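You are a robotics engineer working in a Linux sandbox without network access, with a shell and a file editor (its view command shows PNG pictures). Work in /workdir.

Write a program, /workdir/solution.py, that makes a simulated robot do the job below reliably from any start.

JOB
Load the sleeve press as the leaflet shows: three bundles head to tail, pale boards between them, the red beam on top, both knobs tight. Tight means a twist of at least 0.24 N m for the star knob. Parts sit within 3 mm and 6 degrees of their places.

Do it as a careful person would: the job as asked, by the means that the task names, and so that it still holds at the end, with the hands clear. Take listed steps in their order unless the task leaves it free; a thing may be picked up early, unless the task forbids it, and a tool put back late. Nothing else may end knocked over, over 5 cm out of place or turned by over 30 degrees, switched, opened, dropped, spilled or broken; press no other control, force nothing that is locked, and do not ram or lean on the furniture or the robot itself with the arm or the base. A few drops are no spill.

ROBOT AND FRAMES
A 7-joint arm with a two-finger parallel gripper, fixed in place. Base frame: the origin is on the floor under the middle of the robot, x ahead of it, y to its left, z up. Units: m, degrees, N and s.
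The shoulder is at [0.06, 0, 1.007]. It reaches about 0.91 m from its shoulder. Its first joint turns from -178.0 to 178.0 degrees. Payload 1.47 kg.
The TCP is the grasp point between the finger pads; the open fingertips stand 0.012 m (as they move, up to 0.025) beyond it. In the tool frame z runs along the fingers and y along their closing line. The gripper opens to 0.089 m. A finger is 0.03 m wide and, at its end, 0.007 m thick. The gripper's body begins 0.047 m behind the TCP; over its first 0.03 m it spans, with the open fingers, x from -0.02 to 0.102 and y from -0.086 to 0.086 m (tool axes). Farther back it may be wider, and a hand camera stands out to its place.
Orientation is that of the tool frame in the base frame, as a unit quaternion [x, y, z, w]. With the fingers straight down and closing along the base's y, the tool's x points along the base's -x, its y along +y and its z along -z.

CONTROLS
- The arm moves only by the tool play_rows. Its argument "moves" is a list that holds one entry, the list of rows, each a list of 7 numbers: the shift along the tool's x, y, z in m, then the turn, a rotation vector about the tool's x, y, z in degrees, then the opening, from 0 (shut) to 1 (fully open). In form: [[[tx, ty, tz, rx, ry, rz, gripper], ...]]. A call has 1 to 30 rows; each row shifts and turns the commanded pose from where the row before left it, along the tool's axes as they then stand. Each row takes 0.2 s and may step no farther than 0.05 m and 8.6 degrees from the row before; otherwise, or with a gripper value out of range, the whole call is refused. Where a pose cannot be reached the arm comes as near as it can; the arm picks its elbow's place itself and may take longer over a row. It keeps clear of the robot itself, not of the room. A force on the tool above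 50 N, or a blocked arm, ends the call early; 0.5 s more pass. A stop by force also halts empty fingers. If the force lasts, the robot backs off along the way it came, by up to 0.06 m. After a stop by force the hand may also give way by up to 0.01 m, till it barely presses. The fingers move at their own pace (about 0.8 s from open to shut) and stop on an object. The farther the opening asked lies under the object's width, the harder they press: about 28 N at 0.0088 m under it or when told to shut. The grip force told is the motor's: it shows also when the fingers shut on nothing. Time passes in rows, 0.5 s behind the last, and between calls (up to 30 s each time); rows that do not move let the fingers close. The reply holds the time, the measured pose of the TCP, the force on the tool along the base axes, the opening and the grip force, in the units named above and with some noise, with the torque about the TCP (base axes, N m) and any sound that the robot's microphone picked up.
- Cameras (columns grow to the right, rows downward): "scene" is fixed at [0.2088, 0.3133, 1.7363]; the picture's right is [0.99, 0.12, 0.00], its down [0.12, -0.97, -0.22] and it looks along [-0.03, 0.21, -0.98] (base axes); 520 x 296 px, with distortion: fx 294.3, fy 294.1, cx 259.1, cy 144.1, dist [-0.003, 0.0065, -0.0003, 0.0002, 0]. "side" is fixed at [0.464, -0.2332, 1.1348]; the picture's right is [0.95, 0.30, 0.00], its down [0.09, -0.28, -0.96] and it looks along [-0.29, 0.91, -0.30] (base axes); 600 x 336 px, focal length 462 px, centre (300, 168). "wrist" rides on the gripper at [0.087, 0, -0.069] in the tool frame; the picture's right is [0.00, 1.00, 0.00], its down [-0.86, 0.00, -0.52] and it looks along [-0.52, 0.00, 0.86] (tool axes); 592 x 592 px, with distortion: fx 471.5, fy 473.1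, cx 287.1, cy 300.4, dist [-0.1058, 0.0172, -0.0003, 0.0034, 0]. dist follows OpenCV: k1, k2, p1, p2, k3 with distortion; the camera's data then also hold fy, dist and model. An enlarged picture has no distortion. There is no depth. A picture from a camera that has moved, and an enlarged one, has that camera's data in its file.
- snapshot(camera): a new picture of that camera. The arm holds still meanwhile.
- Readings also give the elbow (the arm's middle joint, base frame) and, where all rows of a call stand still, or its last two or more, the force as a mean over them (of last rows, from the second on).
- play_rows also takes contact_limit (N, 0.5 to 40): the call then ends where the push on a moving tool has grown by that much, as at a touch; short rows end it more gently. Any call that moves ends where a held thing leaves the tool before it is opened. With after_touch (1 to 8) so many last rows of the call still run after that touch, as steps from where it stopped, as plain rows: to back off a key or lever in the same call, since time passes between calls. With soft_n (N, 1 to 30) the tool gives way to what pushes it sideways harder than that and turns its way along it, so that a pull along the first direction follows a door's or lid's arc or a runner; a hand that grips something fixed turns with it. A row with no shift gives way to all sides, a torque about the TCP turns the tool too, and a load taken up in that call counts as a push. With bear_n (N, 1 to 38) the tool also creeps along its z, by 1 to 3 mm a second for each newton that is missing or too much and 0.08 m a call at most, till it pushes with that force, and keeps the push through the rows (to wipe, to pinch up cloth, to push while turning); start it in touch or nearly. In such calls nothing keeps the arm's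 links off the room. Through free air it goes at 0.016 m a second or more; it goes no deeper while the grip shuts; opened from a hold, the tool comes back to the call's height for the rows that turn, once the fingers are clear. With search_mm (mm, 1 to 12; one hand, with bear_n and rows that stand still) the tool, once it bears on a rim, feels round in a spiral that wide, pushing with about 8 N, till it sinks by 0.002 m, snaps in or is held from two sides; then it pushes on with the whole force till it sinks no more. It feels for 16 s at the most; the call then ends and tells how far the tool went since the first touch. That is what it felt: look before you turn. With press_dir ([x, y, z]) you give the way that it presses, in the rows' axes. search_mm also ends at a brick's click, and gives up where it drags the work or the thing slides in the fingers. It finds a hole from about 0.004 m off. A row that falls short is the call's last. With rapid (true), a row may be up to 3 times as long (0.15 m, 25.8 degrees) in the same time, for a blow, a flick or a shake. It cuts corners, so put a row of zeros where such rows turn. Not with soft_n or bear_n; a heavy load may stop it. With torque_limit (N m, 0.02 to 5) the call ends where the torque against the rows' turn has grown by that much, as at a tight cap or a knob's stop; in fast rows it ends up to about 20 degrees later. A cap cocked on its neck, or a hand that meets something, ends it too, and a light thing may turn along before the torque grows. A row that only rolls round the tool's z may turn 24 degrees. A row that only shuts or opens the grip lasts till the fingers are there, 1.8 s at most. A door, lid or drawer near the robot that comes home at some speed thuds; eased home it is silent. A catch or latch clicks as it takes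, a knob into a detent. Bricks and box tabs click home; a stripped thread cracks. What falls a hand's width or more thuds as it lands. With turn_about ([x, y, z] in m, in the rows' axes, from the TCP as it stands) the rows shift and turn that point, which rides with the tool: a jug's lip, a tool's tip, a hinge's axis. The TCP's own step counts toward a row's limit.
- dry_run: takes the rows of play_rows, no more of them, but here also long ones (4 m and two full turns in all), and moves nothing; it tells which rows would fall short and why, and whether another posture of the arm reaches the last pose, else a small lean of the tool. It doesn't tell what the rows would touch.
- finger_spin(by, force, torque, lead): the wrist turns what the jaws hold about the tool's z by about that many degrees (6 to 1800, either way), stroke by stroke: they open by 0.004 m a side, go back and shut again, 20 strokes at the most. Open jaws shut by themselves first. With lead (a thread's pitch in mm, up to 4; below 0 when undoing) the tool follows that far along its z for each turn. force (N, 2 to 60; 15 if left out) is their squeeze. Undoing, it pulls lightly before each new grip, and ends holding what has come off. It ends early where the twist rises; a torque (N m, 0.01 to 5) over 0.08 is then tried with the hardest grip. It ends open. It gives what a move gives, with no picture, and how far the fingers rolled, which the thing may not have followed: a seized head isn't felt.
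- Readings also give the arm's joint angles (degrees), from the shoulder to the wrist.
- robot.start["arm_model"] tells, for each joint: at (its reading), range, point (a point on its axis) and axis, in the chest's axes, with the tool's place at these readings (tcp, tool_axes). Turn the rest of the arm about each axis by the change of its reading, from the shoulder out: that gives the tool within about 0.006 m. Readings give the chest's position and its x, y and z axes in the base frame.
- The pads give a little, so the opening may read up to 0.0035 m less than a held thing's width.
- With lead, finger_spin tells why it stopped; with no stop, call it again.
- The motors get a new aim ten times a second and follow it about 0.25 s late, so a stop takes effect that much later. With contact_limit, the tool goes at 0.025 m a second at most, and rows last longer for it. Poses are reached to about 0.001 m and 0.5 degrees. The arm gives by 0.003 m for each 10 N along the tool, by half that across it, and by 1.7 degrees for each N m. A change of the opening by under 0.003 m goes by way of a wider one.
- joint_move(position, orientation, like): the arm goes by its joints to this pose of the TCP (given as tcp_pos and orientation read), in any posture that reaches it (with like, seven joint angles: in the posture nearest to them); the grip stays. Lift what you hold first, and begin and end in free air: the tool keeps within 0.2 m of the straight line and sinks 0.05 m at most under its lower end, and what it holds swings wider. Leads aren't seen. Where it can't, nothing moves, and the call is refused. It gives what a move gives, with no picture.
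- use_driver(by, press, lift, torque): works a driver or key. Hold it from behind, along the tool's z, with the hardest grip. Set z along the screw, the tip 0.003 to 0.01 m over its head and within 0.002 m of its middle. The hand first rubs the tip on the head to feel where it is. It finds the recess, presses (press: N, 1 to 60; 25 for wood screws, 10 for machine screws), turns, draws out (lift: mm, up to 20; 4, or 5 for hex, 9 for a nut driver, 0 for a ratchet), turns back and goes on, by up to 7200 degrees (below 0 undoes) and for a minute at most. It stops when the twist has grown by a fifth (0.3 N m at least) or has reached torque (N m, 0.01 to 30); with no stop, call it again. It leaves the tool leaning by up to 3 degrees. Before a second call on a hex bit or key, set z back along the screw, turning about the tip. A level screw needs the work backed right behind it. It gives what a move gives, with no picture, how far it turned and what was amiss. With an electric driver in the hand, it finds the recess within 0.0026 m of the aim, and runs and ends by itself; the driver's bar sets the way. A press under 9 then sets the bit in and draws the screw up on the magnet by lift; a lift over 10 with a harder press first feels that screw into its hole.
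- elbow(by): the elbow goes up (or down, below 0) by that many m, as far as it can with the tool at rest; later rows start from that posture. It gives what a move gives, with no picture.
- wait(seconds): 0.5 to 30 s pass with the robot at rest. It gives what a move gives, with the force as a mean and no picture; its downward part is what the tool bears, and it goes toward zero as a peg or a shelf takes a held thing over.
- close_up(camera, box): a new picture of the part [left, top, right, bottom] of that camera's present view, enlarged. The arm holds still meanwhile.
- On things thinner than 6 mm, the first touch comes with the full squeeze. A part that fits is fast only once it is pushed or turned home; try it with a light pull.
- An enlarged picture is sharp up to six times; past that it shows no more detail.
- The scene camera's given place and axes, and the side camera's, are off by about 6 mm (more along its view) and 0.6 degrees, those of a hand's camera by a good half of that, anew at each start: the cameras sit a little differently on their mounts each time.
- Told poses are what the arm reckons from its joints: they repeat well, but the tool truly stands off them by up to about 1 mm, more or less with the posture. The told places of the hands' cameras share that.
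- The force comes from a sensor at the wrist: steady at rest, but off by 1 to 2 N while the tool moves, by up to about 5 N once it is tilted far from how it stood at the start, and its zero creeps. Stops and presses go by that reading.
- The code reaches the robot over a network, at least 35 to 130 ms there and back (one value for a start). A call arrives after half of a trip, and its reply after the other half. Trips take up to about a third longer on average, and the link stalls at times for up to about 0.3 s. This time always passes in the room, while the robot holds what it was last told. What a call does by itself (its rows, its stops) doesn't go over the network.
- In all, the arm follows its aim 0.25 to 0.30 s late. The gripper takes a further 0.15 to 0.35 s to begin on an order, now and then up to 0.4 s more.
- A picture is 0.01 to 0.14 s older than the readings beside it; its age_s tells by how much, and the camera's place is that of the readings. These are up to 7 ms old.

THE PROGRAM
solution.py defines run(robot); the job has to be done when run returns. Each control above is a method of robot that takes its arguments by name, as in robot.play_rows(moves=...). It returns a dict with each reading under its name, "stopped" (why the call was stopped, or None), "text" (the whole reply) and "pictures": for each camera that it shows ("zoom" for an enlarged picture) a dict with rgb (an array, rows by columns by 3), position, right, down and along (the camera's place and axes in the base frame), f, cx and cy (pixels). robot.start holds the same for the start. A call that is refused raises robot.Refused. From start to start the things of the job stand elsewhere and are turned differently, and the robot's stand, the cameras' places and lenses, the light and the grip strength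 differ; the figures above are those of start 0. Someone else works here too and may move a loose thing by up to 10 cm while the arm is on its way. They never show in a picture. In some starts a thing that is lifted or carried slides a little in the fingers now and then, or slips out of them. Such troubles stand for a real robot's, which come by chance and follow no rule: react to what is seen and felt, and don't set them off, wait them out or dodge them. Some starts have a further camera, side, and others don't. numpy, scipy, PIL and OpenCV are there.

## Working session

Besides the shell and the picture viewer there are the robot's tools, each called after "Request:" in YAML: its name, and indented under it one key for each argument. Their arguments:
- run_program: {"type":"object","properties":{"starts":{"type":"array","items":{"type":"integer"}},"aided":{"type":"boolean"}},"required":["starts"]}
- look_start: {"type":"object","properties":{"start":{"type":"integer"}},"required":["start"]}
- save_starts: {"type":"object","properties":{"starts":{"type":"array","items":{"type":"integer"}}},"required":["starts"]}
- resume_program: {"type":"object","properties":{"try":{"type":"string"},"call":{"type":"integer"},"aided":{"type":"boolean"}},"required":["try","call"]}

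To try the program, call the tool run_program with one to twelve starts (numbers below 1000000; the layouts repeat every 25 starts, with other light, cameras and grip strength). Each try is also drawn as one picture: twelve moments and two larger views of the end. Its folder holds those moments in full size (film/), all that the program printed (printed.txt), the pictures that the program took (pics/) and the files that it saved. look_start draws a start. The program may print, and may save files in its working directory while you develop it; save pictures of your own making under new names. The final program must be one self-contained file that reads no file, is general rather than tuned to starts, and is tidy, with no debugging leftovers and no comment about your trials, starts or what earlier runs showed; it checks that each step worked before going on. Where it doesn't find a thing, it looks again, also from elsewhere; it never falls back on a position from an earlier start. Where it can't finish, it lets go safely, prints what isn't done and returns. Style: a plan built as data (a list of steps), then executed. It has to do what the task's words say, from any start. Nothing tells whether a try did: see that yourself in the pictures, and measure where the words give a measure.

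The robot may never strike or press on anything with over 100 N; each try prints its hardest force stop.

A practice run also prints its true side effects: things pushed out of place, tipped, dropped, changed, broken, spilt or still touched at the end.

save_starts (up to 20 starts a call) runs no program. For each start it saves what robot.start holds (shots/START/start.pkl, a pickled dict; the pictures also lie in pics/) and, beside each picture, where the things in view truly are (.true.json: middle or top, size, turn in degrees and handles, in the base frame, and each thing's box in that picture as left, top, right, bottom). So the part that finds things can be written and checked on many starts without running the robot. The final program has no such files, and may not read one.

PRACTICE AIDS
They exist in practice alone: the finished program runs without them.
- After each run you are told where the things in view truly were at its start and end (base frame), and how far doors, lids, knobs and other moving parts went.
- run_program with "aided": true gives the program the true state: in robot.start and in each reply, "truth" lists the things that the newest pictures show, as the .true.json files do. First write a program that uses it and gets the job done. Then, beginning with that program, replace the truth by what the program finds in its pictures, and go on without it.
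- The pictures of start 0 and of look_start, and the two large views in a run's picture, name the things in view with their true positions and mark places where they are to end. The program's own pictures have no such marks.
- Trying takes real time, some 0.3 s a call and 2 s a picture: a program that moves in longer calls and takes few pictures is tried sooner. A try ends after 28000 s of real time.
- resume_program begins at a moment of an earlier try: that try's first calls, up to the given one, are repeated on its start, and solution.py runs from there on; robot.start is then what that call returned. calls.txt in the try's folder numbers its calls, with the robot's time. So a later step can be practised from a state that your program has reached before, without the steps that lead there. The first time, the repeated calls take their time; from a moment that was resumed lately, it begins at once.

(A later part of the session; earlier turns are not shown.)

```bash
cd /workdir; cat src/f_job.py
```

```text
# --------------------------------------------------------------------------------------- job

TABLE_GUESS = 0.74        # where the search for the kit begins; the bed's height is then felt
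TIGHT = 0.24              # N m
ATTEMPTS = 10

# Views: the x and y looked at, the hand's heading and tilt, and the distance.
FRONT_VIEW = (0, 0, 90, 28, 0.36)
OVERVIEWS = [(-0.17, -0.03, 90, 28, 0.40), (0.17, -0.03, 90, 28, 0.40)]
OUTER_VIEWS = [(0.33, -0.05, 90, 20, 0.36), (0, -0.16, 90, 20, 0.36), (-0.32, -0.08, 90, 28, 0.36),
               (0, 0.09, 180, 20, 0.32)]
BED_VIEWS = [(0, 0, 45, 28, 0.28), (0, 0, 135, 20, 0.28), (0, 0, 220, 15, 0.27)]

# Shifts along x and y and turns with which a part that has met a rod's tip is tried anew.
TRIALS = [(0, 0, 0), (0, 0, 0), (0.001, 0, 0), (-0.001, 0, 0), (0, 0.001, 0), (0, -0.001, 0),
          (0, 0, 0.6), (0, 0, -0.6)]


def facing_robot(pose):
    """The level pose whose y points away from the robot."""
    away = bearing(pose) - 90
    return level(pose[:3, 3], away + wrap(yaw_of(pose) - away, 180))


class Job(Bench):
    """The bench with the arm that works at it."""

    def __init__(self, robot):
        super().__init__()
        self.arm = Arm(robot)
        self.mount = np.eye(4)
        self.held = None      # the part in the fingers, with its pose in the tool frame
        self.taken_from = None
        self.knob_grips = {}  # the tool's pose in the frame of each knob that is on a rod
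        self.surveys = 0

    @property
    def travel_height(self):
        """The height at which the hand, and what hangs from it, passes over everything."""
        tops = [self.rod_top(LEFT)[2, 3]] + [thing.corners[:, 2].max() for thing in self.fitted + self.loose]
        hang = -(self.held.corners @ self.arm.aim[2, :3]).min() if self.held else 0
        return max(tops) + max(0.046, hang + 0.012)

    def travel(self, goal):
        if self.held is None:
            self.arm.unwind(self.travel_height)
        self.arm.travel(goal, self.travel_height)

    # ---- looking

    def look(self):
        view = View(self.arm.picture("wrist"), self.mount)
        view.hide_fingers(self.arm.pose, self.arm.width)
        return view

    def face(self, x, y, heading, tilt, distance):
        self.arm.opening = FULL_OPENING
        self.travel(aimed_at(carry(self.press, (x, y, 0)), yaw_of(self.press) + heading, tilt, distance))

    def look_from(self, *view):
        self.face(*view)
        return self.look()

    def find_press(self):
        """Finds the bed roughly: the kit board from the scene camera, then the bed from the wrist."""
        for swing in (0, -50, 100):
            if swing:
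                pivot = level(SHOULDER)
                self.arm.move(pivot @ level((0, 0, 0), swing) @ inverse(pivot) @ self.arm.pose)
            scene = View(self.arm.picture("scene"))
            for kit in candidates(scene, KIT, np.r_[SHOULDER[:2], TABLE_GUESS + KIT.size[2]], 0.85, 2):
                self.press = facing_robot(kit) @ level((0, 0.03, -KIT_TOP))
                beds = detect(self.look_from(*FRONT_VIEW), BED, self.press[:3, 3], 0.12)
                if beds:
                    self.press = facing_robot(beds[0].pose)
                    return
        raise Setback("the press wasn't found")

    def feel_bed(self):
        """Takes the bed's height from a touch with the shut fingers."""
        arm = self.arm
        arm.opening = 0
        touch = self.press @ tool_on(0, 180, 20, 0.01, 0)
        self.travel(shifted(touch, 0.02 * UP))
        if not arm.feel(shifted(touch, -0.02 * UP), 3):
            raise Setback("the bed wasn't felt")
        self.press = at_height(self.press, carry(arm.pose, (-0.015, 0, fingertip(0)))[2])
        arm.move(shifted(arm.aim, 0.02 * UP))

    def bed_border(self, view):
        return [find_edges(view, BED, aligned(bed.pose, self.press, BED), 2)
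                for bed in detect(view, BED, self.press[:3, 3], 0.03)[:1]]

    def rod_borders(self, side):
        """Looks straight down on a rod's tip, with the hand standing as it does over a held board."""
        top, axes = self.rod_top(side), hand(yaw_of(self.press) + 180, 20)
        self.travel(frame(axes, top[:3, 3] + 0.14 * UP - axes @ CAMERA))
        view = self.look()
        tips = candidates(view, ROD, top[:3, 3], 0.007, 1)
        if not tips:
            raise Setback("a rod's tip wasn't seen")
        tip = find_edges(view, ROD, level(tips[0][:3, 3], yaw_of(top)), 1.5)
        tip.points = carry(inverse(self.press) @ top, tip.points)
        return [tip] * 4 + [find_edges(view, BED, fit([view], BED, self.press).pose, 2)]

    def measure_press(self):
        """Fits the camera's mount and the press to views of the bed, then of the rods as well."""
        views = [self.look_from(*view) for view in OVERVIEWS + BED_VIEWS]
        borders = sum(map(self.bed_border, views), [])
        if len(borders) < 3:
            raise Setback("the bed wasn't seen well")
        self.mount, self.press, _ = calibrate(borders, self.press)
        borders += self.rod_borders(LEFT) + self.rod_borders(RIGHT)
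        self.mount, self.press, miss = calibrate(borders, self.press)
        if miss > 1.5:
            raise Setback("the views of the press disagree")

    def survey(self):
        """Finds the loose parts anew, each time from other sides. A bundle on top of the stack is
        looked at too, since a falling part may have knocked it aside."""
        turn = (0, 25, -25)[self.surveys % 3]
        self.surveys += 1
        views = [self.look_from(x, y, heading + turn, *rest) for x, y, heading, *rest in OVERVIEWS + OUTER_VIEWS]
        top = self.stack.pop() if self.stack and self.stack[-1].kind is BUNDLE else None
        self.list_parts(views)
        if top and not self.take_in(0.002):
            if self.covering(top) and all(part.kind is not BUNDLE for part in self.intruders):
                self.stack.append(top)
        for spot in self.odd_spots(views):
            if self.missing and all(gap(level(spot), part.pose) > 0.03 for part in self.loose):
                self.inspect(spot, views)

    def inspect(self, spot, views):
        """Looks at a spot from three more sides, and notes the missing part whose silhouette shows there."""
        x, y, _ = carry(inverse(self.press), spot)
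        views = views + [self.look_from(x, y, heading, -10, 0.28) for heading in (15, 165, 240)]
        remainders = [self.remainder(view) for view in views]
        fits = [(*fit_silhouette(remainders, kind, spot), kind) for kind in self.missing]
        self.loose += [Thing(kind, pose) for _, share, pose, kind in sorted(fits, key=lambda found: -found[0])
                       if share > 0.6][:1]

    def take_stock(self):
        for _ in range(2):
            if self.missing:
                self.survey()

    def follow(self, thing):
        """Measures a part anew in a wrist picture, and returns how far it was off."""
        view = self.look()
        sighting = fit([view], thing.kind, thing.pose)
        if sighting.match < 0.75:
            sighting = max([sighting, *detect(view, thing.kind, thing.pose[:3, 3], 0.03)],
                           key=lambda s: s.match)
        if not sighting.sure or thing.kind is KNOB and evenness([view], sighting.pose) < 0.5:
            raise Setback(f"the {thing.kind.name} isn't seen as it was")
        pose = aligned(self.resting(view, Thing(thing.kind, sighting.pose)), thing.pose, thing.kind)
        outline = thing.kind.edges[:, :3]
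        off = np.linalg.norm(carry(pose, outline) - carry(thing.pose, outline), axis=1).max()
        thing.pose = pose
        return off

    def measure_held(self):
        """Measures how the part sits in the fingers, and returns where it is."""
        kind, view = self.held.kind, self.look()
        if abs(self.arm.width - kind.width) > 0.006:
            raise Setback(f"the {kind.name} isn't between the fingers")
        guess = self.arm.pose @ self.held.pose
        sighting = fit([view], kind, guess, HELD)
        for pitch in (0, -6, 6):
            if sighting.match < 0.7:
                slid = max((fit([view], kind, guess @ nudge((x, 0, 0, 0, pitch, 0)), HELD)
                            for x in np.arange(-0.012, 0.013, 0.003)), key=lambda s: s.match)
                sighting = slid if slid.match > sighting.match + 0.15 else sighting
        if sighting.match < 0.5:
            raise Setback(f"the {kind.name} can't be made out in the fingers")
        pose = sighting.pose
        if kind is KNOB and abs(pose[2, 3] - guess[2, 3]) < 0.004:      # too small to tell its distance
            pose = view.slid_to(pose, guess[2, 3])
        self.held.pose = inverse(self.arm.pose) @ pose
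        return pose

    # ---- handling

    def pick(self, part, plan):
        """Takes the part with the grip that plan gives for it, and returns that grip's place. A part
        that lies well is watched on the way down, and the grip is planned anew as it is seen better."""
        arm, watch = self.arm, self.lies_well(part)
        grip = plan(part)
        try:
            for rise in (0.10, 0.035):
                self.hover(part, grip, rise)
                if watch and self.follow(part) > 0.001:
                    grip = plan(part) or grip
            self.close_on(part, grip, watch)
        except Setback:
            self.shunned += list(finger_ends(part.pose @ grip.tool))
            raise
        self.shunned = []
        self.loose.remove(part)
        self.held, self.taken_from = Thing(part.kind, inverse(grip.tool)), part.pose
        arm.move(shifted(arm.aim, 0.012 * UP), 0.004)
        return grip.place

    def hover(self, part, grip, rise):
        arm, take = self.arm, part.pose @ grip.tool
        above = drawn_in(shifted(take, rise * way_out(take)))
        arm.opening = grip.opening
        if gap(above, arm.pose) < 0.04 and twist(above, arm.pose) < 16:
            arm.approach(above)
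        else:
            self.travel(above)

    def close_on(self, part, grip, watch):
        """Lowers the fingers round the part and shuts them."""
        arm, name, take = self.arm, part.kind.name, part.pose @ grip.tool
        self.hover(part, grip, 0.03)
        if arm.feel(take, 5) and arm.pose[2, 3] > take[2, 3] + 0.003:
            raise Setback(f"the fingers met something beside the {name}")
        if watch and (self.follow(part) > 0.005 or not self.lies_flat(part)):
            raise Setback(f"the {name} doesn't lie as it did")
        arm.grip(0)
        if abs(arm.width - grip.width) > (0.006 if watch else 0.018):
            arm.grip(grip.opening)
            raise Setback(f"the fingers missed the {name}")

    def tool_for(self, place):
        """The tool pose that brings the held part to the place; a knob is only shifted."""
        if self.held.kind is not KNOB:
            return place @ inverse(self.held.pose)
        return shifted(self.arm.aim, place[:3, 3] - (self.arm.aim @ self.held.pose)[:3, 3])

    def is_at(self, pose, place, tolerance):
        """Whether the held part's ends, or a knob's middle, are within tolerance of the place."""
        turn = 0 if self.held.kind is KNOB else np.radians(twist(pose, place))
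        return gap(pose, place) < tolerance and turn * ROD_X < 1.5 * tolerance

    def bring_over(self, place):
        self.travel(at_height(place @ inverse(self.held.pose), self.travel_height))
        self.measure_held()

    def line_up(self, place, rise):
        """Holds the part that far over the place, allowing for how it sits in the fingers."""
        kind, over = self.held.kind, shifted(place, rise * UP)
        for tolerance in (0.0007, 0.0007, 0.001, 0.0015):
            if not is_free(self.tool_for(place), [kind.width + 0.004], self.obstacles()):
                raise Setback(f"the {kind.name} has slid too far in the fingers")
            if kind is KNOB and slant_of(self.arm.pose @ self.held.pose) > 6:
                raise Setback("the knob sits askew in the fingers")
            self.arm.settle(self.tool_for(over))
            if self.is_at(self.measure_held(), over, tolerance):
                return
        raise Setback(f"the {kind.name} can't be lined up")

    def lower(self, place):
        """Lowers the held part till it bears on something, and returns how far it is above the place."""
        arm = self.arm
        arm.feel(at_height(arm.aim, self.tool_for(place)[2, 3] - 0.004), 4)
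        return (arm.pose @ self.held.pose)[2, 3] - place[2, 3]

    def seat(self, place):
        """Brings the held part down to its place on the stack, over the rods if it has holes."""
        kind = self.held.kind
        entry = self.entry_rise(kind, place)
        for x, y, yaw in TRIALS:
            self.line_up(place @ level((x, y, 0), yaw), entry)
            short = self.lower(place)
            for _ in range(3):
                if 0.003 < short < entry - 0.011:      # on the rods, and only rubbing
                    short = self.lower(place)
            if short <= 0.003:
                break
            self.arm.move(shifted(self.arm.aim, (entry - short) * UP), 0.005)
            self.measure_held()
        else:
            raise Setback(f"the {kind.name} stops {short * 1000:.0f} mm above its place")
        for _ in range(3):
            if self.is_at(self.measure_held(), place, 0.0009):
                return
            self.arm.move(shifted(self.arm.aim, 0.003 * UP))
            self.arm.settle(self.tool_for(shifted(place, 0.003 * UP)))
            self.lower(place)

    def let_go(self):
        """Opens the fingers, draws them up, and returns the part as it was left."""
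        arm = self.arm
        part = Thing(self.held.kind, arm.pose @ self.held.pose)
        self.held = None
        arm.grip(arm.width + 0.014)
        arm.move(shifted(arm.aim, 0.03 * UP), 0.01)
        return part

    def lay_down(self, place):
        """Carries the held part to a place on the kit, only just lifted if the way is clear."""
        arm, put, blocks = self.arm, place @ inverse(self.held.pose), self.obstacles()
        height = min(max(arm.aim[2, 3], put[2, 3]) + 0.04, self.travel_height)
        load = np.vstack([self.held.top(), self.held.corners, *hand_points(round(arm.width, 3))])
        if not all(keep_off(carry(pose, load), blocks, 0.015)
                   for pose in path(at_height(arm.aim, height), at_height(put, height), 0.02)):
            height = self.travel_height
        arm.travel(shifted(put, 0.025 * UP), height)
        self.lower(place)
        return self.let_go()

    def drag(self, part):
        """Pulls a part that leaves no room for the fingers aside, with the fingertips on its top."""
        arm, plan = self.arm, self.plan_drag(part)
        if plan is None:
            raise Setback(f"there is no way to get at the {part.kind.name}")
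        touch, pull = plan
        arm.opening = 0
        self.travel(shifted(touch, 0.02 * UP))
        self.loose.remove(part)
        if arm.feel(shifted(touch, -0.02 * UP), 4):
            arm.play([arm.aim] * 3 + path(arm.aim, shifted(arm.aim, pull), 0.004), bear_n=10)
        arm.move(shifted(arm.aim, 0.03 * UP), 0.01)

    def make_way(self, parts):
        """Shifts one of the parts. Unless it lay well beside the press, all is looked at anew."""
        layers, part = len(self.stack), next(filter(self.plan_shift, parts), None)
        if part is None:
            self.drag(parts[0])
        elif self.lies_well(part) and not self.intruders:
            self.loose.append(self.lay_down(self.pick(part, self.plan_shift)))
        else:
            self.lay_down(self.pick(part, self.plan_shift))
        self.take_stock()
        if len(self.stack) < layers:
            raise Setback("the top bundle has been knocked aside")

    def fetch(self, kind, places):
        """Takes a loose part of that kind for one of the places, and returns that place. What lies on
        the press goes first, and parts that lie badly, or on top of those wanted, are shifted."""
        plan = partial(self.plan_grip, places=places)
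        for _ in range(6):
            intruders = self.intruders
            parts = sorted(intruders or [part for part in self.loose if part.kind is kind], key=self.precedence)
            if not parts:
                raise Setback(f"no {kind.name} was found")
            for part in parts if len(intruders) < 2 else []:
                if part.kind is kind and self.lies_well(part) and not self.covering(part) and plan(part):
                    return self.pick(part, plan)
            self.make_way([top for part in parts for top in self.covering(part) or [part]])
        raise Setback(f"no {kind.name} can be gripped")

    def precedence(self, part):
        """Bundles are taken from left to right, other parts from the press outwards."""
        x = carry(inverse(self.press), part.pose[:3, 3])[0]
        return x if part.kind is BUNDLE else abs(x)

    def free_hand(self):
        """Lays down what the fingers hold and raises the hand. The loose parts may now be anywhere."""
        arm = self.arm
        arm.do("wait", seconds=0.5)
        if self.held and arm.width > 0.015:
            tool, blocks = inverse(self.held.pose), self.obstacles()
            rests = (rest for rest in self.rests(Thing(self.held.kind, self.taken_from))
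                     if reachable(rest @ tool) and is_free(rest @ tool, [arm.width + 0.014], blocks))
            self.lay_down(next(rests, self.taken_from))
        self.held = None
        if self.press is not None and arm.pose[2, 3] < self.travel_height - 0.03:
            arm.move(shifted(arm.aim, 0.03 * way_out(arm.aim)), 0.01)
            arm.rise_to(self.travel_height)
        self.loose = []

    # ---- the steps

    def add_layer(self):
        """Lays the next part on the stack, and sees that it sits in its place."""
        kind, places = self.next_layer
        for tolerance in (0.0014, 0.0014, 0.0018, 0.0022, 0.0025) if kind is BUNDLE else [0.0025] * 4:
            if self.take_in(tolerance):
                return
            place = self.fetch(kind, places)
            if gap(self.taken_from, place) < 0.01 and twist(self.taken_from, place) < 8:
                self.measure_held()
            else:
                self.bring_over(place)
            self.seat(place)
            self.loose.append(self.let_go())
            self.arm.rise_to(self.travel_height)
            self.follow(self.loose[-1])
        raise Setback(f"the {kind.name} doesn't stay in its place")

    def stack_up(self, layers):
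        """Builds the stack up to that many layers."""
        self.take_stock()
        while len(self.stack) < layers:
            self.add_layer()

    def set_knob(self, side):
        """Slips a knob over a rod's tip, down to where the thread begins."""
        arm = self.arm
        self.take_stock()
        place = self.fetch(KNOB, [shifted(self.rod_top(side), KNOB.size[2] * UP)])
        grip = inverse(self.held.pose)
        self.bring_over(place)
        for search in ({}, {"search_mm": 4}, {"search_mm": 4}, {"search_mm": 6}):
            self.line_up(place, self.entry_rise(KNOB, place))
            self.lower(place)
            arm.play([arm.aim] * 8, bear_n=8, **search)
            knob = self.measure_held()
            if place[2, 3] - knob[2, 3] > 0.6 * PLAIN_TIP and gap(knob, place) < 0.007:
                self.knobs[side], self.knob_grips[side] = Thing(KNOB, shifted(place, -PLAIN_TIP * UP)), grip
                self.held = None
                return
            arm.move(shifted(arm.aim, 0.012 * UP), 0.005)
            self.measure_held()
        raise Setback("the knob doesn't go onto the rod")

    def reach_knob(self, side):
        """Brings the fingers round a knob that is on its rod, unless they are there already."""
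        arm, tool = self.arm, self.knobs[side].pose @ self.knob_grips[side]
        arm.opening = KNOB.width + 0.016
        if np.linalg.norm((tool - arm.pose)[:3, 3]) > 0.014:
            self.travel(shifted(tool, 0.025 * UP))
            if arm.feel(tool, 5):
                raise Setback("the fingers met something beside the knob")
        elif gap(tool, arm.pose) > 0.0025:
            arm.grip(arm.opening)
            arm.settle(frame(arm.aim[:3, :3], tool[:3, 3]))

    def turn_knob(self, side, angle, **limits):
        """Turns a knob down by about the angle, and returns why it stopped short, if it did."""
        knob = self.knobs[side]
        stopped = self.arm.do("finger_spin", by=float(min(angle, 1800)), lead=PITCH * 1000, **limits)
        descent = self.arm.reply["fingers rolled"] / 360 * PITCH
        knob.pose = shifted(knob.pose, -min(descent, self.above_stack(knob)) * UP)
        return stopped

    def leave_knob(self, side):
        """Draws the open fingers up, and sees that the knob is as far down as it was turned."""
        arm, knob = self.arm, self.knobs[side]
        arm.move(shifted(arm.aim, 0.025 * UP), 0.01)
        seen = detect(self.look(), KNOB, knob.pose[:3, 3], 0.005)
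        if not seen:
            raise Setback("the knob isn't seen on its rod")
        if seen[0].pose[2, 3] > knob.pose[2, 3] + 0.0045:
            knob.pose = at_height(knob.pose, seen[0].pose[2, 3])
            raise Setback("the knob hasn't gone down its rod")

    def run_down(self, side):
        """Turns a knob down to just above the beam, so that the beam stays level till both are on."""
        self.reach_knob(side)
        for _ in range(4):
            angle = 360 * (self.above_stack(self.knobs[side]) - 0.0007) / PITCH
            if angle < 40 or self.turn_knob(side, angle):
                break
        self.leave_knob(side)

    def tighten(self, side, torque):
        """Turns a knob till it resists with the torque or, if the fingers slip first, is surely tight."""
        self.reach_knob(side)
        reached = 0
        for _ in range(3):
            if reached < torque:
                stopped = self.turn_knob(side, 720, torque=torque)
                slipped = re.search(r"about ([\d.]+) N m", stopped)
                reached = torque if "asked for" in stopped else float(slipped[1]) if slipped else reached
        self.leave_knob(side)
        if reached < TIGHT + 0.02:
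            raise Setback("the knob doesn't come tight")


PLAN = [
    ("find the press", Job.find_press),
    ("feel the bed's height", Job.feel_bed),
    ("measure the press", Job.measure_press),
    ("lay the first bundle, wide end to the right", Job.stack_up, 1),
    ("lay the first board", Job.stack_up, 2),
    ("lay the second bundle, wide end to the left", Job.stack_up, 3),
    ("lay the second board", Job.stack_up, 4),
    ("lay the third bundle, wide end to the right", Job.stack_up, 5),
    ("lay the red beam", Job.stack_up, 6),
    ("set a knob on the left rod", Job.set_knob, LEFT),
    ("run the left knob down", Job.run_down, LEFT),
    ("set a knob on the right rod", Job.set_knob, RIGHT),
    ("run the right knob down", Job.run_down, RIGHT),
    ("tighten the right knob", Job.tighten, RIGHT, 0.33),
    ("tighten the left knob", Job.tighten, LEFT, 0.33),
    ("check that the right knob is still tight", Job.tighten, RIGHT, 0.29),
    ("check that the left knob is still tight", Job.tighten, LEFT, 0.29),
    ("take the hand away", Job.face, *FRONT_VIEW),
]


def carry_out(job, name, action, *arguments):
    """Does one step, with new tries after setbacks, and tells whether it worked."""
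    for attempt in range(ATTEMPTS):
        try:
            if attempt:
                job.free_hand()
            action(job, *arguments)
            return True
        except Setback as setback:
            print(f"{name}: {setback}")
    return False


def run(robot):
    job = Job(robot)
    for number, step in enumerate(PLAN):
        if not carry_out(job, *step):
            carry_out(job, "let go", Job.free_hand)
            print("Not done:", "; ".join(name for name, *_ in PLAN[number:]))
            return
    print("The press is loaded and both knobs are tight.")
```

```bash
cd /workdir; cat build.sh mkinj.sh dbg.py inject.py ed.py sm.py
```

```text
#!/bin/bash
cd /workdir; cat src/[a-f]_*.py > V.py; cp V.py solution.py
[ "$1" = final ] || cat dbg.py >> solution.py
python3 -c "import ast;ast.parse(open('solution.py').read())"
#!/bin/bash
# mkinj.sh 'settings' : solution.py with induced drops
cd /workdir; ./build.sh; cat inject.py >> solution.py; echo "$1" >> solution.py


# ---- dev hooks
import time as _t, sys as _sys, pickle as _pk
_FN=[0]
_LOG=open('dbg.txt','w',buffering=1); _J=[None]
def _p(*a): print(*a,file=_LOG)
def _f(pose):
    j=_J[0]
    if j is not None and j.press is not None: pose=inverse(j.press)@pose
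    e=Rotation.from_matrix(pose[:3,:3]).as_euler('ZYX',degrees=True)
    return '[%.1f %.1f %.1f | %.1f p%.1f r%.1f]'%(*pose[:3,3]*1000,*e)
def _ft(pose):
    j=_J[0]
    if j is not None and j.press is not None: pose=inverse(j.press)@pose
    return '[%.1f %.1f %.1f | h%.1f t%.1f]'%(*pose[:3,3]*1000,heading_of(pose),np.degrees(np.arcsin(pose[2,0])))
_init=Job.__init__
def _i(self,robot): _init(self,robot); _J[0]=self
Job.__init__=_i
_do=Arm.do; _N=[0]
_STD=('clock','tcp_pos','orientation','contact_force','wrist_torque','grip_width','finger_force','joint angles','elbow','chest position','chest axes','mean force','stops so far',"joints allow a turn about the tool's z of",'truth')
def _d(self,control,**k):
    try: return _do(self,control,**k)
    finally:
        _N[0]+=1; r=self.reply
        ex=' / '.join(l for l in r['text'].split('\n') if l.split(':')[0] not in _STD)
        f=_sys._getframe(1); names=[]
        while f and len(names)<4: names.append(f.f_code.co_name); f=f.f_back
        names=[n for n in names if n not in('play','_w','<listcomp>')]
        kk={a:(round(float(b),2) if isinstance(b,float) else b) for a,b in k.items() if a not in('moves','position','orientation','like')}
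        ex=ex.replace('the force on the tool changed by as much as was asked; the commanded pose now lies on the row\'s line, as far along as the tool got','TOUCH')
        if control!='snapshot':
            _p(f"  {_N[0]} t{r['clock']:.0f} {'<'.join(names[:3])} {len(k['moves'][0]) if 'moves' in k else control} {kk or ''} {_ft(self.pose)} w{r['grip_width']*1000:.1f} F{r['contact_force']} J{np.round(r['joint angles']).astype(int).tolist()} S{stretch(self.pose):.3f} {ex[:260]}")
Arm.do=_d
_pic=Arm.picture
def _pc(self,cam):
    r=_pic(self,cam); _N[0]+=1
    d=(inverse(self.pose)@View(r).told)[:3,3]*1000
    _p(f"  {_N[0]} snapshot {cam} {d.round(1) if cam=='wrist' else ''}"); return r
Arm.picture=_pc
def _wrap(name,show):
    f=getattr(Job,name)
    def _w(self,*a,**k):
        r=f(self,*a,**k); _p('>',name,show(self,r,*a)); return r
    setattr(Job,name,_w)
    for i,s in enumerate(PLAN):
        if s[1] is f: PLAN[i]=(s[0],_w,*s[2:])
_wrap('measure_press',lambda s,r:f"press {(s.press[:3,3]*1000).round(1)} {yaw_of(s.press):.2f} mount {(s.mount[:3,3]*1000).round(1)} {Rotation.from_matrix(s.mount[:3,:3]).as_rotvec(degrees=True).round(2)}")
_wrap('list_parts',lambda s,r,v:' '.join(t.kind.name+_f(t.pose) for t in s.loose))
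_wrap('follow',lambda s,r,t:f"{t.kind.name} {_f(t.pose)} off {r*1000:.1f}")
_wrap('measure_held',lambda s,r:f"{s.held.kind.name} {_f(s.arm.pose@s.held.pose)} in hand {(s.held.pose[:3,3]*1000).round(1)}")
_wrap('lower',lambda s,r,p:f"short {r*1000:.1f} {_f(s.arm.pose@s.held.pose)}")
_wrap('leave_knob',lambda s,r,side:f"{_f(s.knobs[side].pose)} above {s.above_stack(s.knobs[side])*1000:.1f}")
_wrap('turn_knob',lambda s,r,side,a:f"{side} by {a:.0f} -> {r} above {s.above_stack(s.knobs[side])*1000:.1f}")
_wrap('plan_shift',lambda s,r,p:f"{p.kind.name} "+(f"take {_ft(p.pose@r.tool)} off {r.tool[0,3]*1000:.0f} open {(r.opening-r.width)*1000:.0f} put {_ft(r.place@r.tool)} slant {slant_of(r.place):.0f}" if r else 'None'))
_wrap('plan_drag',lambda s,r,p:f"{p.kind.name} "+(f"touch {_ft(r[0])} pull {(r[1]@s.press[:3,:3]*1000).round()}" if r else 'None'))
_fs=fit_silhouette
def fit_silhouette(rem,kind,spot):
    r=_fs(rem,kind,spot); _p(f"    silhouette {kind.name} {_f(r[2])} cover {r[0]:.0f} share {r[1]:.2f}"); return r
_fit=fit
def fit(views,kind,guess,*a,**k):
    view=views[0]; r=_fit(views,kind,guess,*a,**k); n=_sys._getframe(1).f_code.co_name
    if len(views)>1: return r
    if n not in('detect','<listcomp>','<genexpr>') or (n!='<genexpr>' and kind is KNOB and 'leave_knob' in (_sys._getframe(2).f_code.co_name,_sys._getframe(3).f_code.co_name)):
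        j=_J[0]; _FN[0]+=1
        _p(f"    fit#{_FN[0]} {n} {kind.name} {_f(r.pose)} {r.seen:.2f}/{r.match:.2f}")
        with open('fits.pkl','ab') as f: _pk.dump(dict(i=_FN[0],n=n,told=view.told,mount=view.mount,kind=kind.name,guess=guess,a=a,pose=r.pose,tool=j.arm.pose,w=j.arm.width,press=j.press),f)
    return r
_co=carry_out
def carry_out(job,name,*a):
    _p('=====',name); return _co(job,name,*a)
_print=print
def print(*a,**k):
    _print(*a,**k)
    if 'file' not in k: _print('!!!',*a,file=_LOG)

# ---- dev: induced drops
import zlib as _z, json as _js
_R=[None]; _DONE={}; _TR={}
def _rng(job):
    if _R[0] is None: _R[0]=np.random.default_rng(_z.crc32(job.arm.robot.start['pictures']['wrist']['rgb'].tobytes())+SEED)
    return _R[0]
def _truth(job,tag):
    out=[]
    for t in _TR.values():
        if any(n in t['name'] for n in('bundle','pressing','beam','knob')):
            c=carry(inverse(job.press),t['centre'])*1000
            out.append(f"{t['name'].split()[-1]}({c[0]:.0f},{c[1]:.0f},{c[2]:.0f} y{wrap(t['yaw']-yaw_of(job.press)):.0f} t{t['tilt']})")
    _p('TRUTH',tag,*sorted(set(out)))
def _look(self):
    r=self.arm.robot.snapshot(camera='wrist'); _N[0]+=1; _p(f"  {_N[0]} snapshot wrist")
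    view=View(r['pictures']['wrist'],self.mount); view.hide_fingers(self.arm.pose,self.arm.width)
    tr=r.get('truth') or []
    for t in tr: _TR[t['name'],tuple(t['centre'])]=t
    with open('views.pkl','ab') as f: _pk.dump(dict(n=_N[0],survey=self.surveys,who=[_sys._getframe(i).f_code.co_name for i in (1,2,3)],told=view.told,mount=view.mount,tool=self.arm.pose,w=self.arm.width,press=self.press,truth=list(tr),stack=[(t.kind.name,t.pose) for t in self.stack],knobs={s:t.pose for s,t in self.knobs.items()},loose=[(t.kind.name,t.pose) for t in self.loose]),f)
    return view
Job.look=_look
_bo=Job.bring_over
def _drop(self,place):
    arm=self.arm; kind=self.held.kind; R=_rng(self)
    key=(len(self.stack),len(self.knobs))
    if _DONE.get(key,0)<REPEAT.get(kind.name,1):
        _DONE[key]=_DONE.get(key,0)+1
        if R.random()<P_DROP[kind.name]:
            goal=at_height(place@inverse(self.held.pose),self.travel_height)
            if R.random()<P_LIFT:
                poses=path(arm.aim,at_height(arm.aim,self.travel_height),0.02); u=-1; k=R.integers(3,len(poses)+1); poses+=poses[-1:]*3
            else:
                arm.rise_to(self.travel_height)
                poses=path(arm.aim,goal,0.03); u=R.random()*U_MAX; k=int(u*len(poses))
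                if k>3: arm.play(poses[:k-3]); poses=poses[k-3:]; k=3
                poses=poses[:k+4]
            rows=[[*map(float,step_between(a,b)),0.0 if i<k-1 else (kind.width+0.02)/FULL_OPENING] for i,(a,b) in enumerate(zip([arm.aim,*poses],poses))]
            arm.do('play_rows',moves=[rows]); arm.opening=FULL_OPENING; self.held=None
            arm.do('wait',seconds=2)
            _p('DROP',kind.name,round(u,2),_ft(arm.pose))
            raise Setback(f"injected drop of the {kind.name}")
    return _bo(self,place)
Job.bring_over=_drop
_sv=Job.survey
def _survey(self):
    _TR.clear()
    try: _sv(self)
    finally: _truth(self,''); _p('FOUND',*(t.kind.name+'(%.0f,%.0f,%.0f y%.0f t%.0f)'%(*carry(inverse(self.press)@t.pose,(0,0,-t.kind.size[2]/2))*1000,yaw_of(inverse(self.press)@t.pose),slant_of(t.pose)) for t in self.loose),'stack',len(self.stack))
Job.survey=_survey
REPEAT={}; SEED=0; P_LIFT=.4; U_MAX=.7
_sk=Job.set_knob
def _set(self,side):
    _sk(self,side); self.arm.grip(0.052); self.arm.move(shifted(self.arm.aim,0.025*UP),0.01)
PLAN[:]=[(s[0],_set,*s[2:]) if s[1] is _sk else s for s in PLAN]
PLAN[:]=[s for s in PLAN if not s[0].startswith(('run the','tighten','check'))]
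def sub(f,a,b):
    f={'a':'a_geo','b':'b_parts','c':'c_vision','d':'d_arm','e':'e_bench','f':'f_job'}.get(f,f); f=f if '.' in f else 'src/'+f+'.py'
    s=open(f).read(); assert s.count(a)==1,(f,a,s.count(a)); open(f,'w').write(s.replace(a,b))
"""compact summary of run folders: python3 sm.py 025"""
import sys,glob,re
for d in sorted(glob.glob('runs/'+sys.argv[1]+'*')):
    L=open(d+'/dbg.txt').read().split('\n'); print('##',d)
    placed=[]; step=''
    for i,l in enumerate(L):
        if l.startswith('====='): step=l[6:]
        if l.startswith('> follow') and i+1<len(L) and L[i+1].startswith('=====') :
            m=re.search(r'\[(\S+) (\S+) (\S+) \| (\S+)',l); placed.append(f"({m[1]},{m[2]},{m[3]}|{m[4]})")
    print(' placed',*placed)
    print(' short',*[l.split()[3] for l in L if l.startswith('> lower')])
    sp=[]
    for l in L:
        if 'finger_spin' in l:
            r=re.search(r'rolled: (\S+)',l); st='A' if 'asked for' in l else (re.search(r'about (\S+)',l) or [0,'S' if 'stopped' in l else ''])[1]
            sp.append(f"{'L' if '[-' in l.split('}')[1][:3] else 'R'}{float(r[1]):.0f}{':'+st if st else ''}" if r else l[:200])
    print(' spins',*sp)
    print(' knob z',*[re.search(r'\[\S+ \S+ (\S+)',L[i-1])[1] for i,l in enumerate(L) if l.startswith('> leave_knob') and '[' in L[i-1]],'| unwinds',sum('joint_move' in l for l in L),'| settles',sum('settle' in l for l in L),'| min match',min(float(l.rsplit('/',1)[1]) for l in L if 'fit#' in l))
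    for i,l in enumerate(L):
        if l.startswith('!!!') and 'loaded' not in l: print(' line',i+1,l)
```

```bash
cd /workdir; ls runs | tail -15; grep -n '!!!' runs/031*1010*/dbg.txt | head -30
```

```text
029_start1013
030_start1001
030_start1003
030_start1007
030_start1009
030_start1014
030_start1021
031_start1001
031_start1002
031_start1005
031_start1009
031_start1010
031_start1011
031_start1012
031_start1013
336:!!! set a knob on the left rod: injected drop of the knob
390:!!! set a knob on the left rod: injected drop of the knob
451:!!! set a knob on the left rod: the part slipped out of the fingers
512:!!! set a knob on the left rod: the part slipped out of the fingers
582:!!! set a knob on the left rod: the part slipped out of the fingers
705:!!! set a knob on the left rod: the part slipped out of the fingers
836:!!! set a knob on the left rod: a pose was out of reach
913:!!! set a knob on the left rod: a pose was out of reach
917:!!! set a knob on the left rod: the arm was stopped: stopped in row 1: the arm was blocked (arm near the robot's body); the commanded pose is now the measured one
920:!!! set a knob on the left rod: the arm was stopped: stopped in row 1: the arm was blocked (arm near the robot's body); the commanded pose is now the measured one
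924:!!! let go: the arm was stopped: stopped in row 1: the arm was blocked (arm near the robot's body); the commanded pose is now the measured one
927:!!! let go: the arm was stopped: stopped in row 1: the arm was blocked (arm near the robot's body); the commanded pose is now the measured one
930:!!! let go: the arm was stopped: stopped in row 1: the arm was blocked (arm near the robot's body); the commanded pose is now the measured one
933:!!! let go: the arm was stopped: stopped in row 1: the arm was blocked (arm near the robot's body); the commanded pose is now the measured one
936:!!! let go: the arm was stopped: stopped in row 1: the arm was blocked (arm near the robot's body); the commanded pose is now the measured one
939:!!! let go: the arm was stopped: stopped in row 1: the arm was blocked (arm near the robot's body); the commanded pose is now the measured one
942:!!! let go: the arm was stopped: stopped in row 1: the arm was blocked (arm near the robot's body); the commanded pose is now the measured one
945:!!! let go: the arm was stopped: stopped in row 1: the arm was blocked (arm near the robot's body); the commanded pose is now the measured one
948:!!! let go: the arm was stopped: stopped in row 1: the arm was blocked (arm near the robot's body); the commanded pose is now the measured one
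951:!!! let go: the arm was stopped: stopped in row 1: the arm was blocked (arm near the robot's body); the commanded pose is now the measured one
952:!!! Not done: set a knob on the left rod; set a knob on the right rod; take the hand away
```

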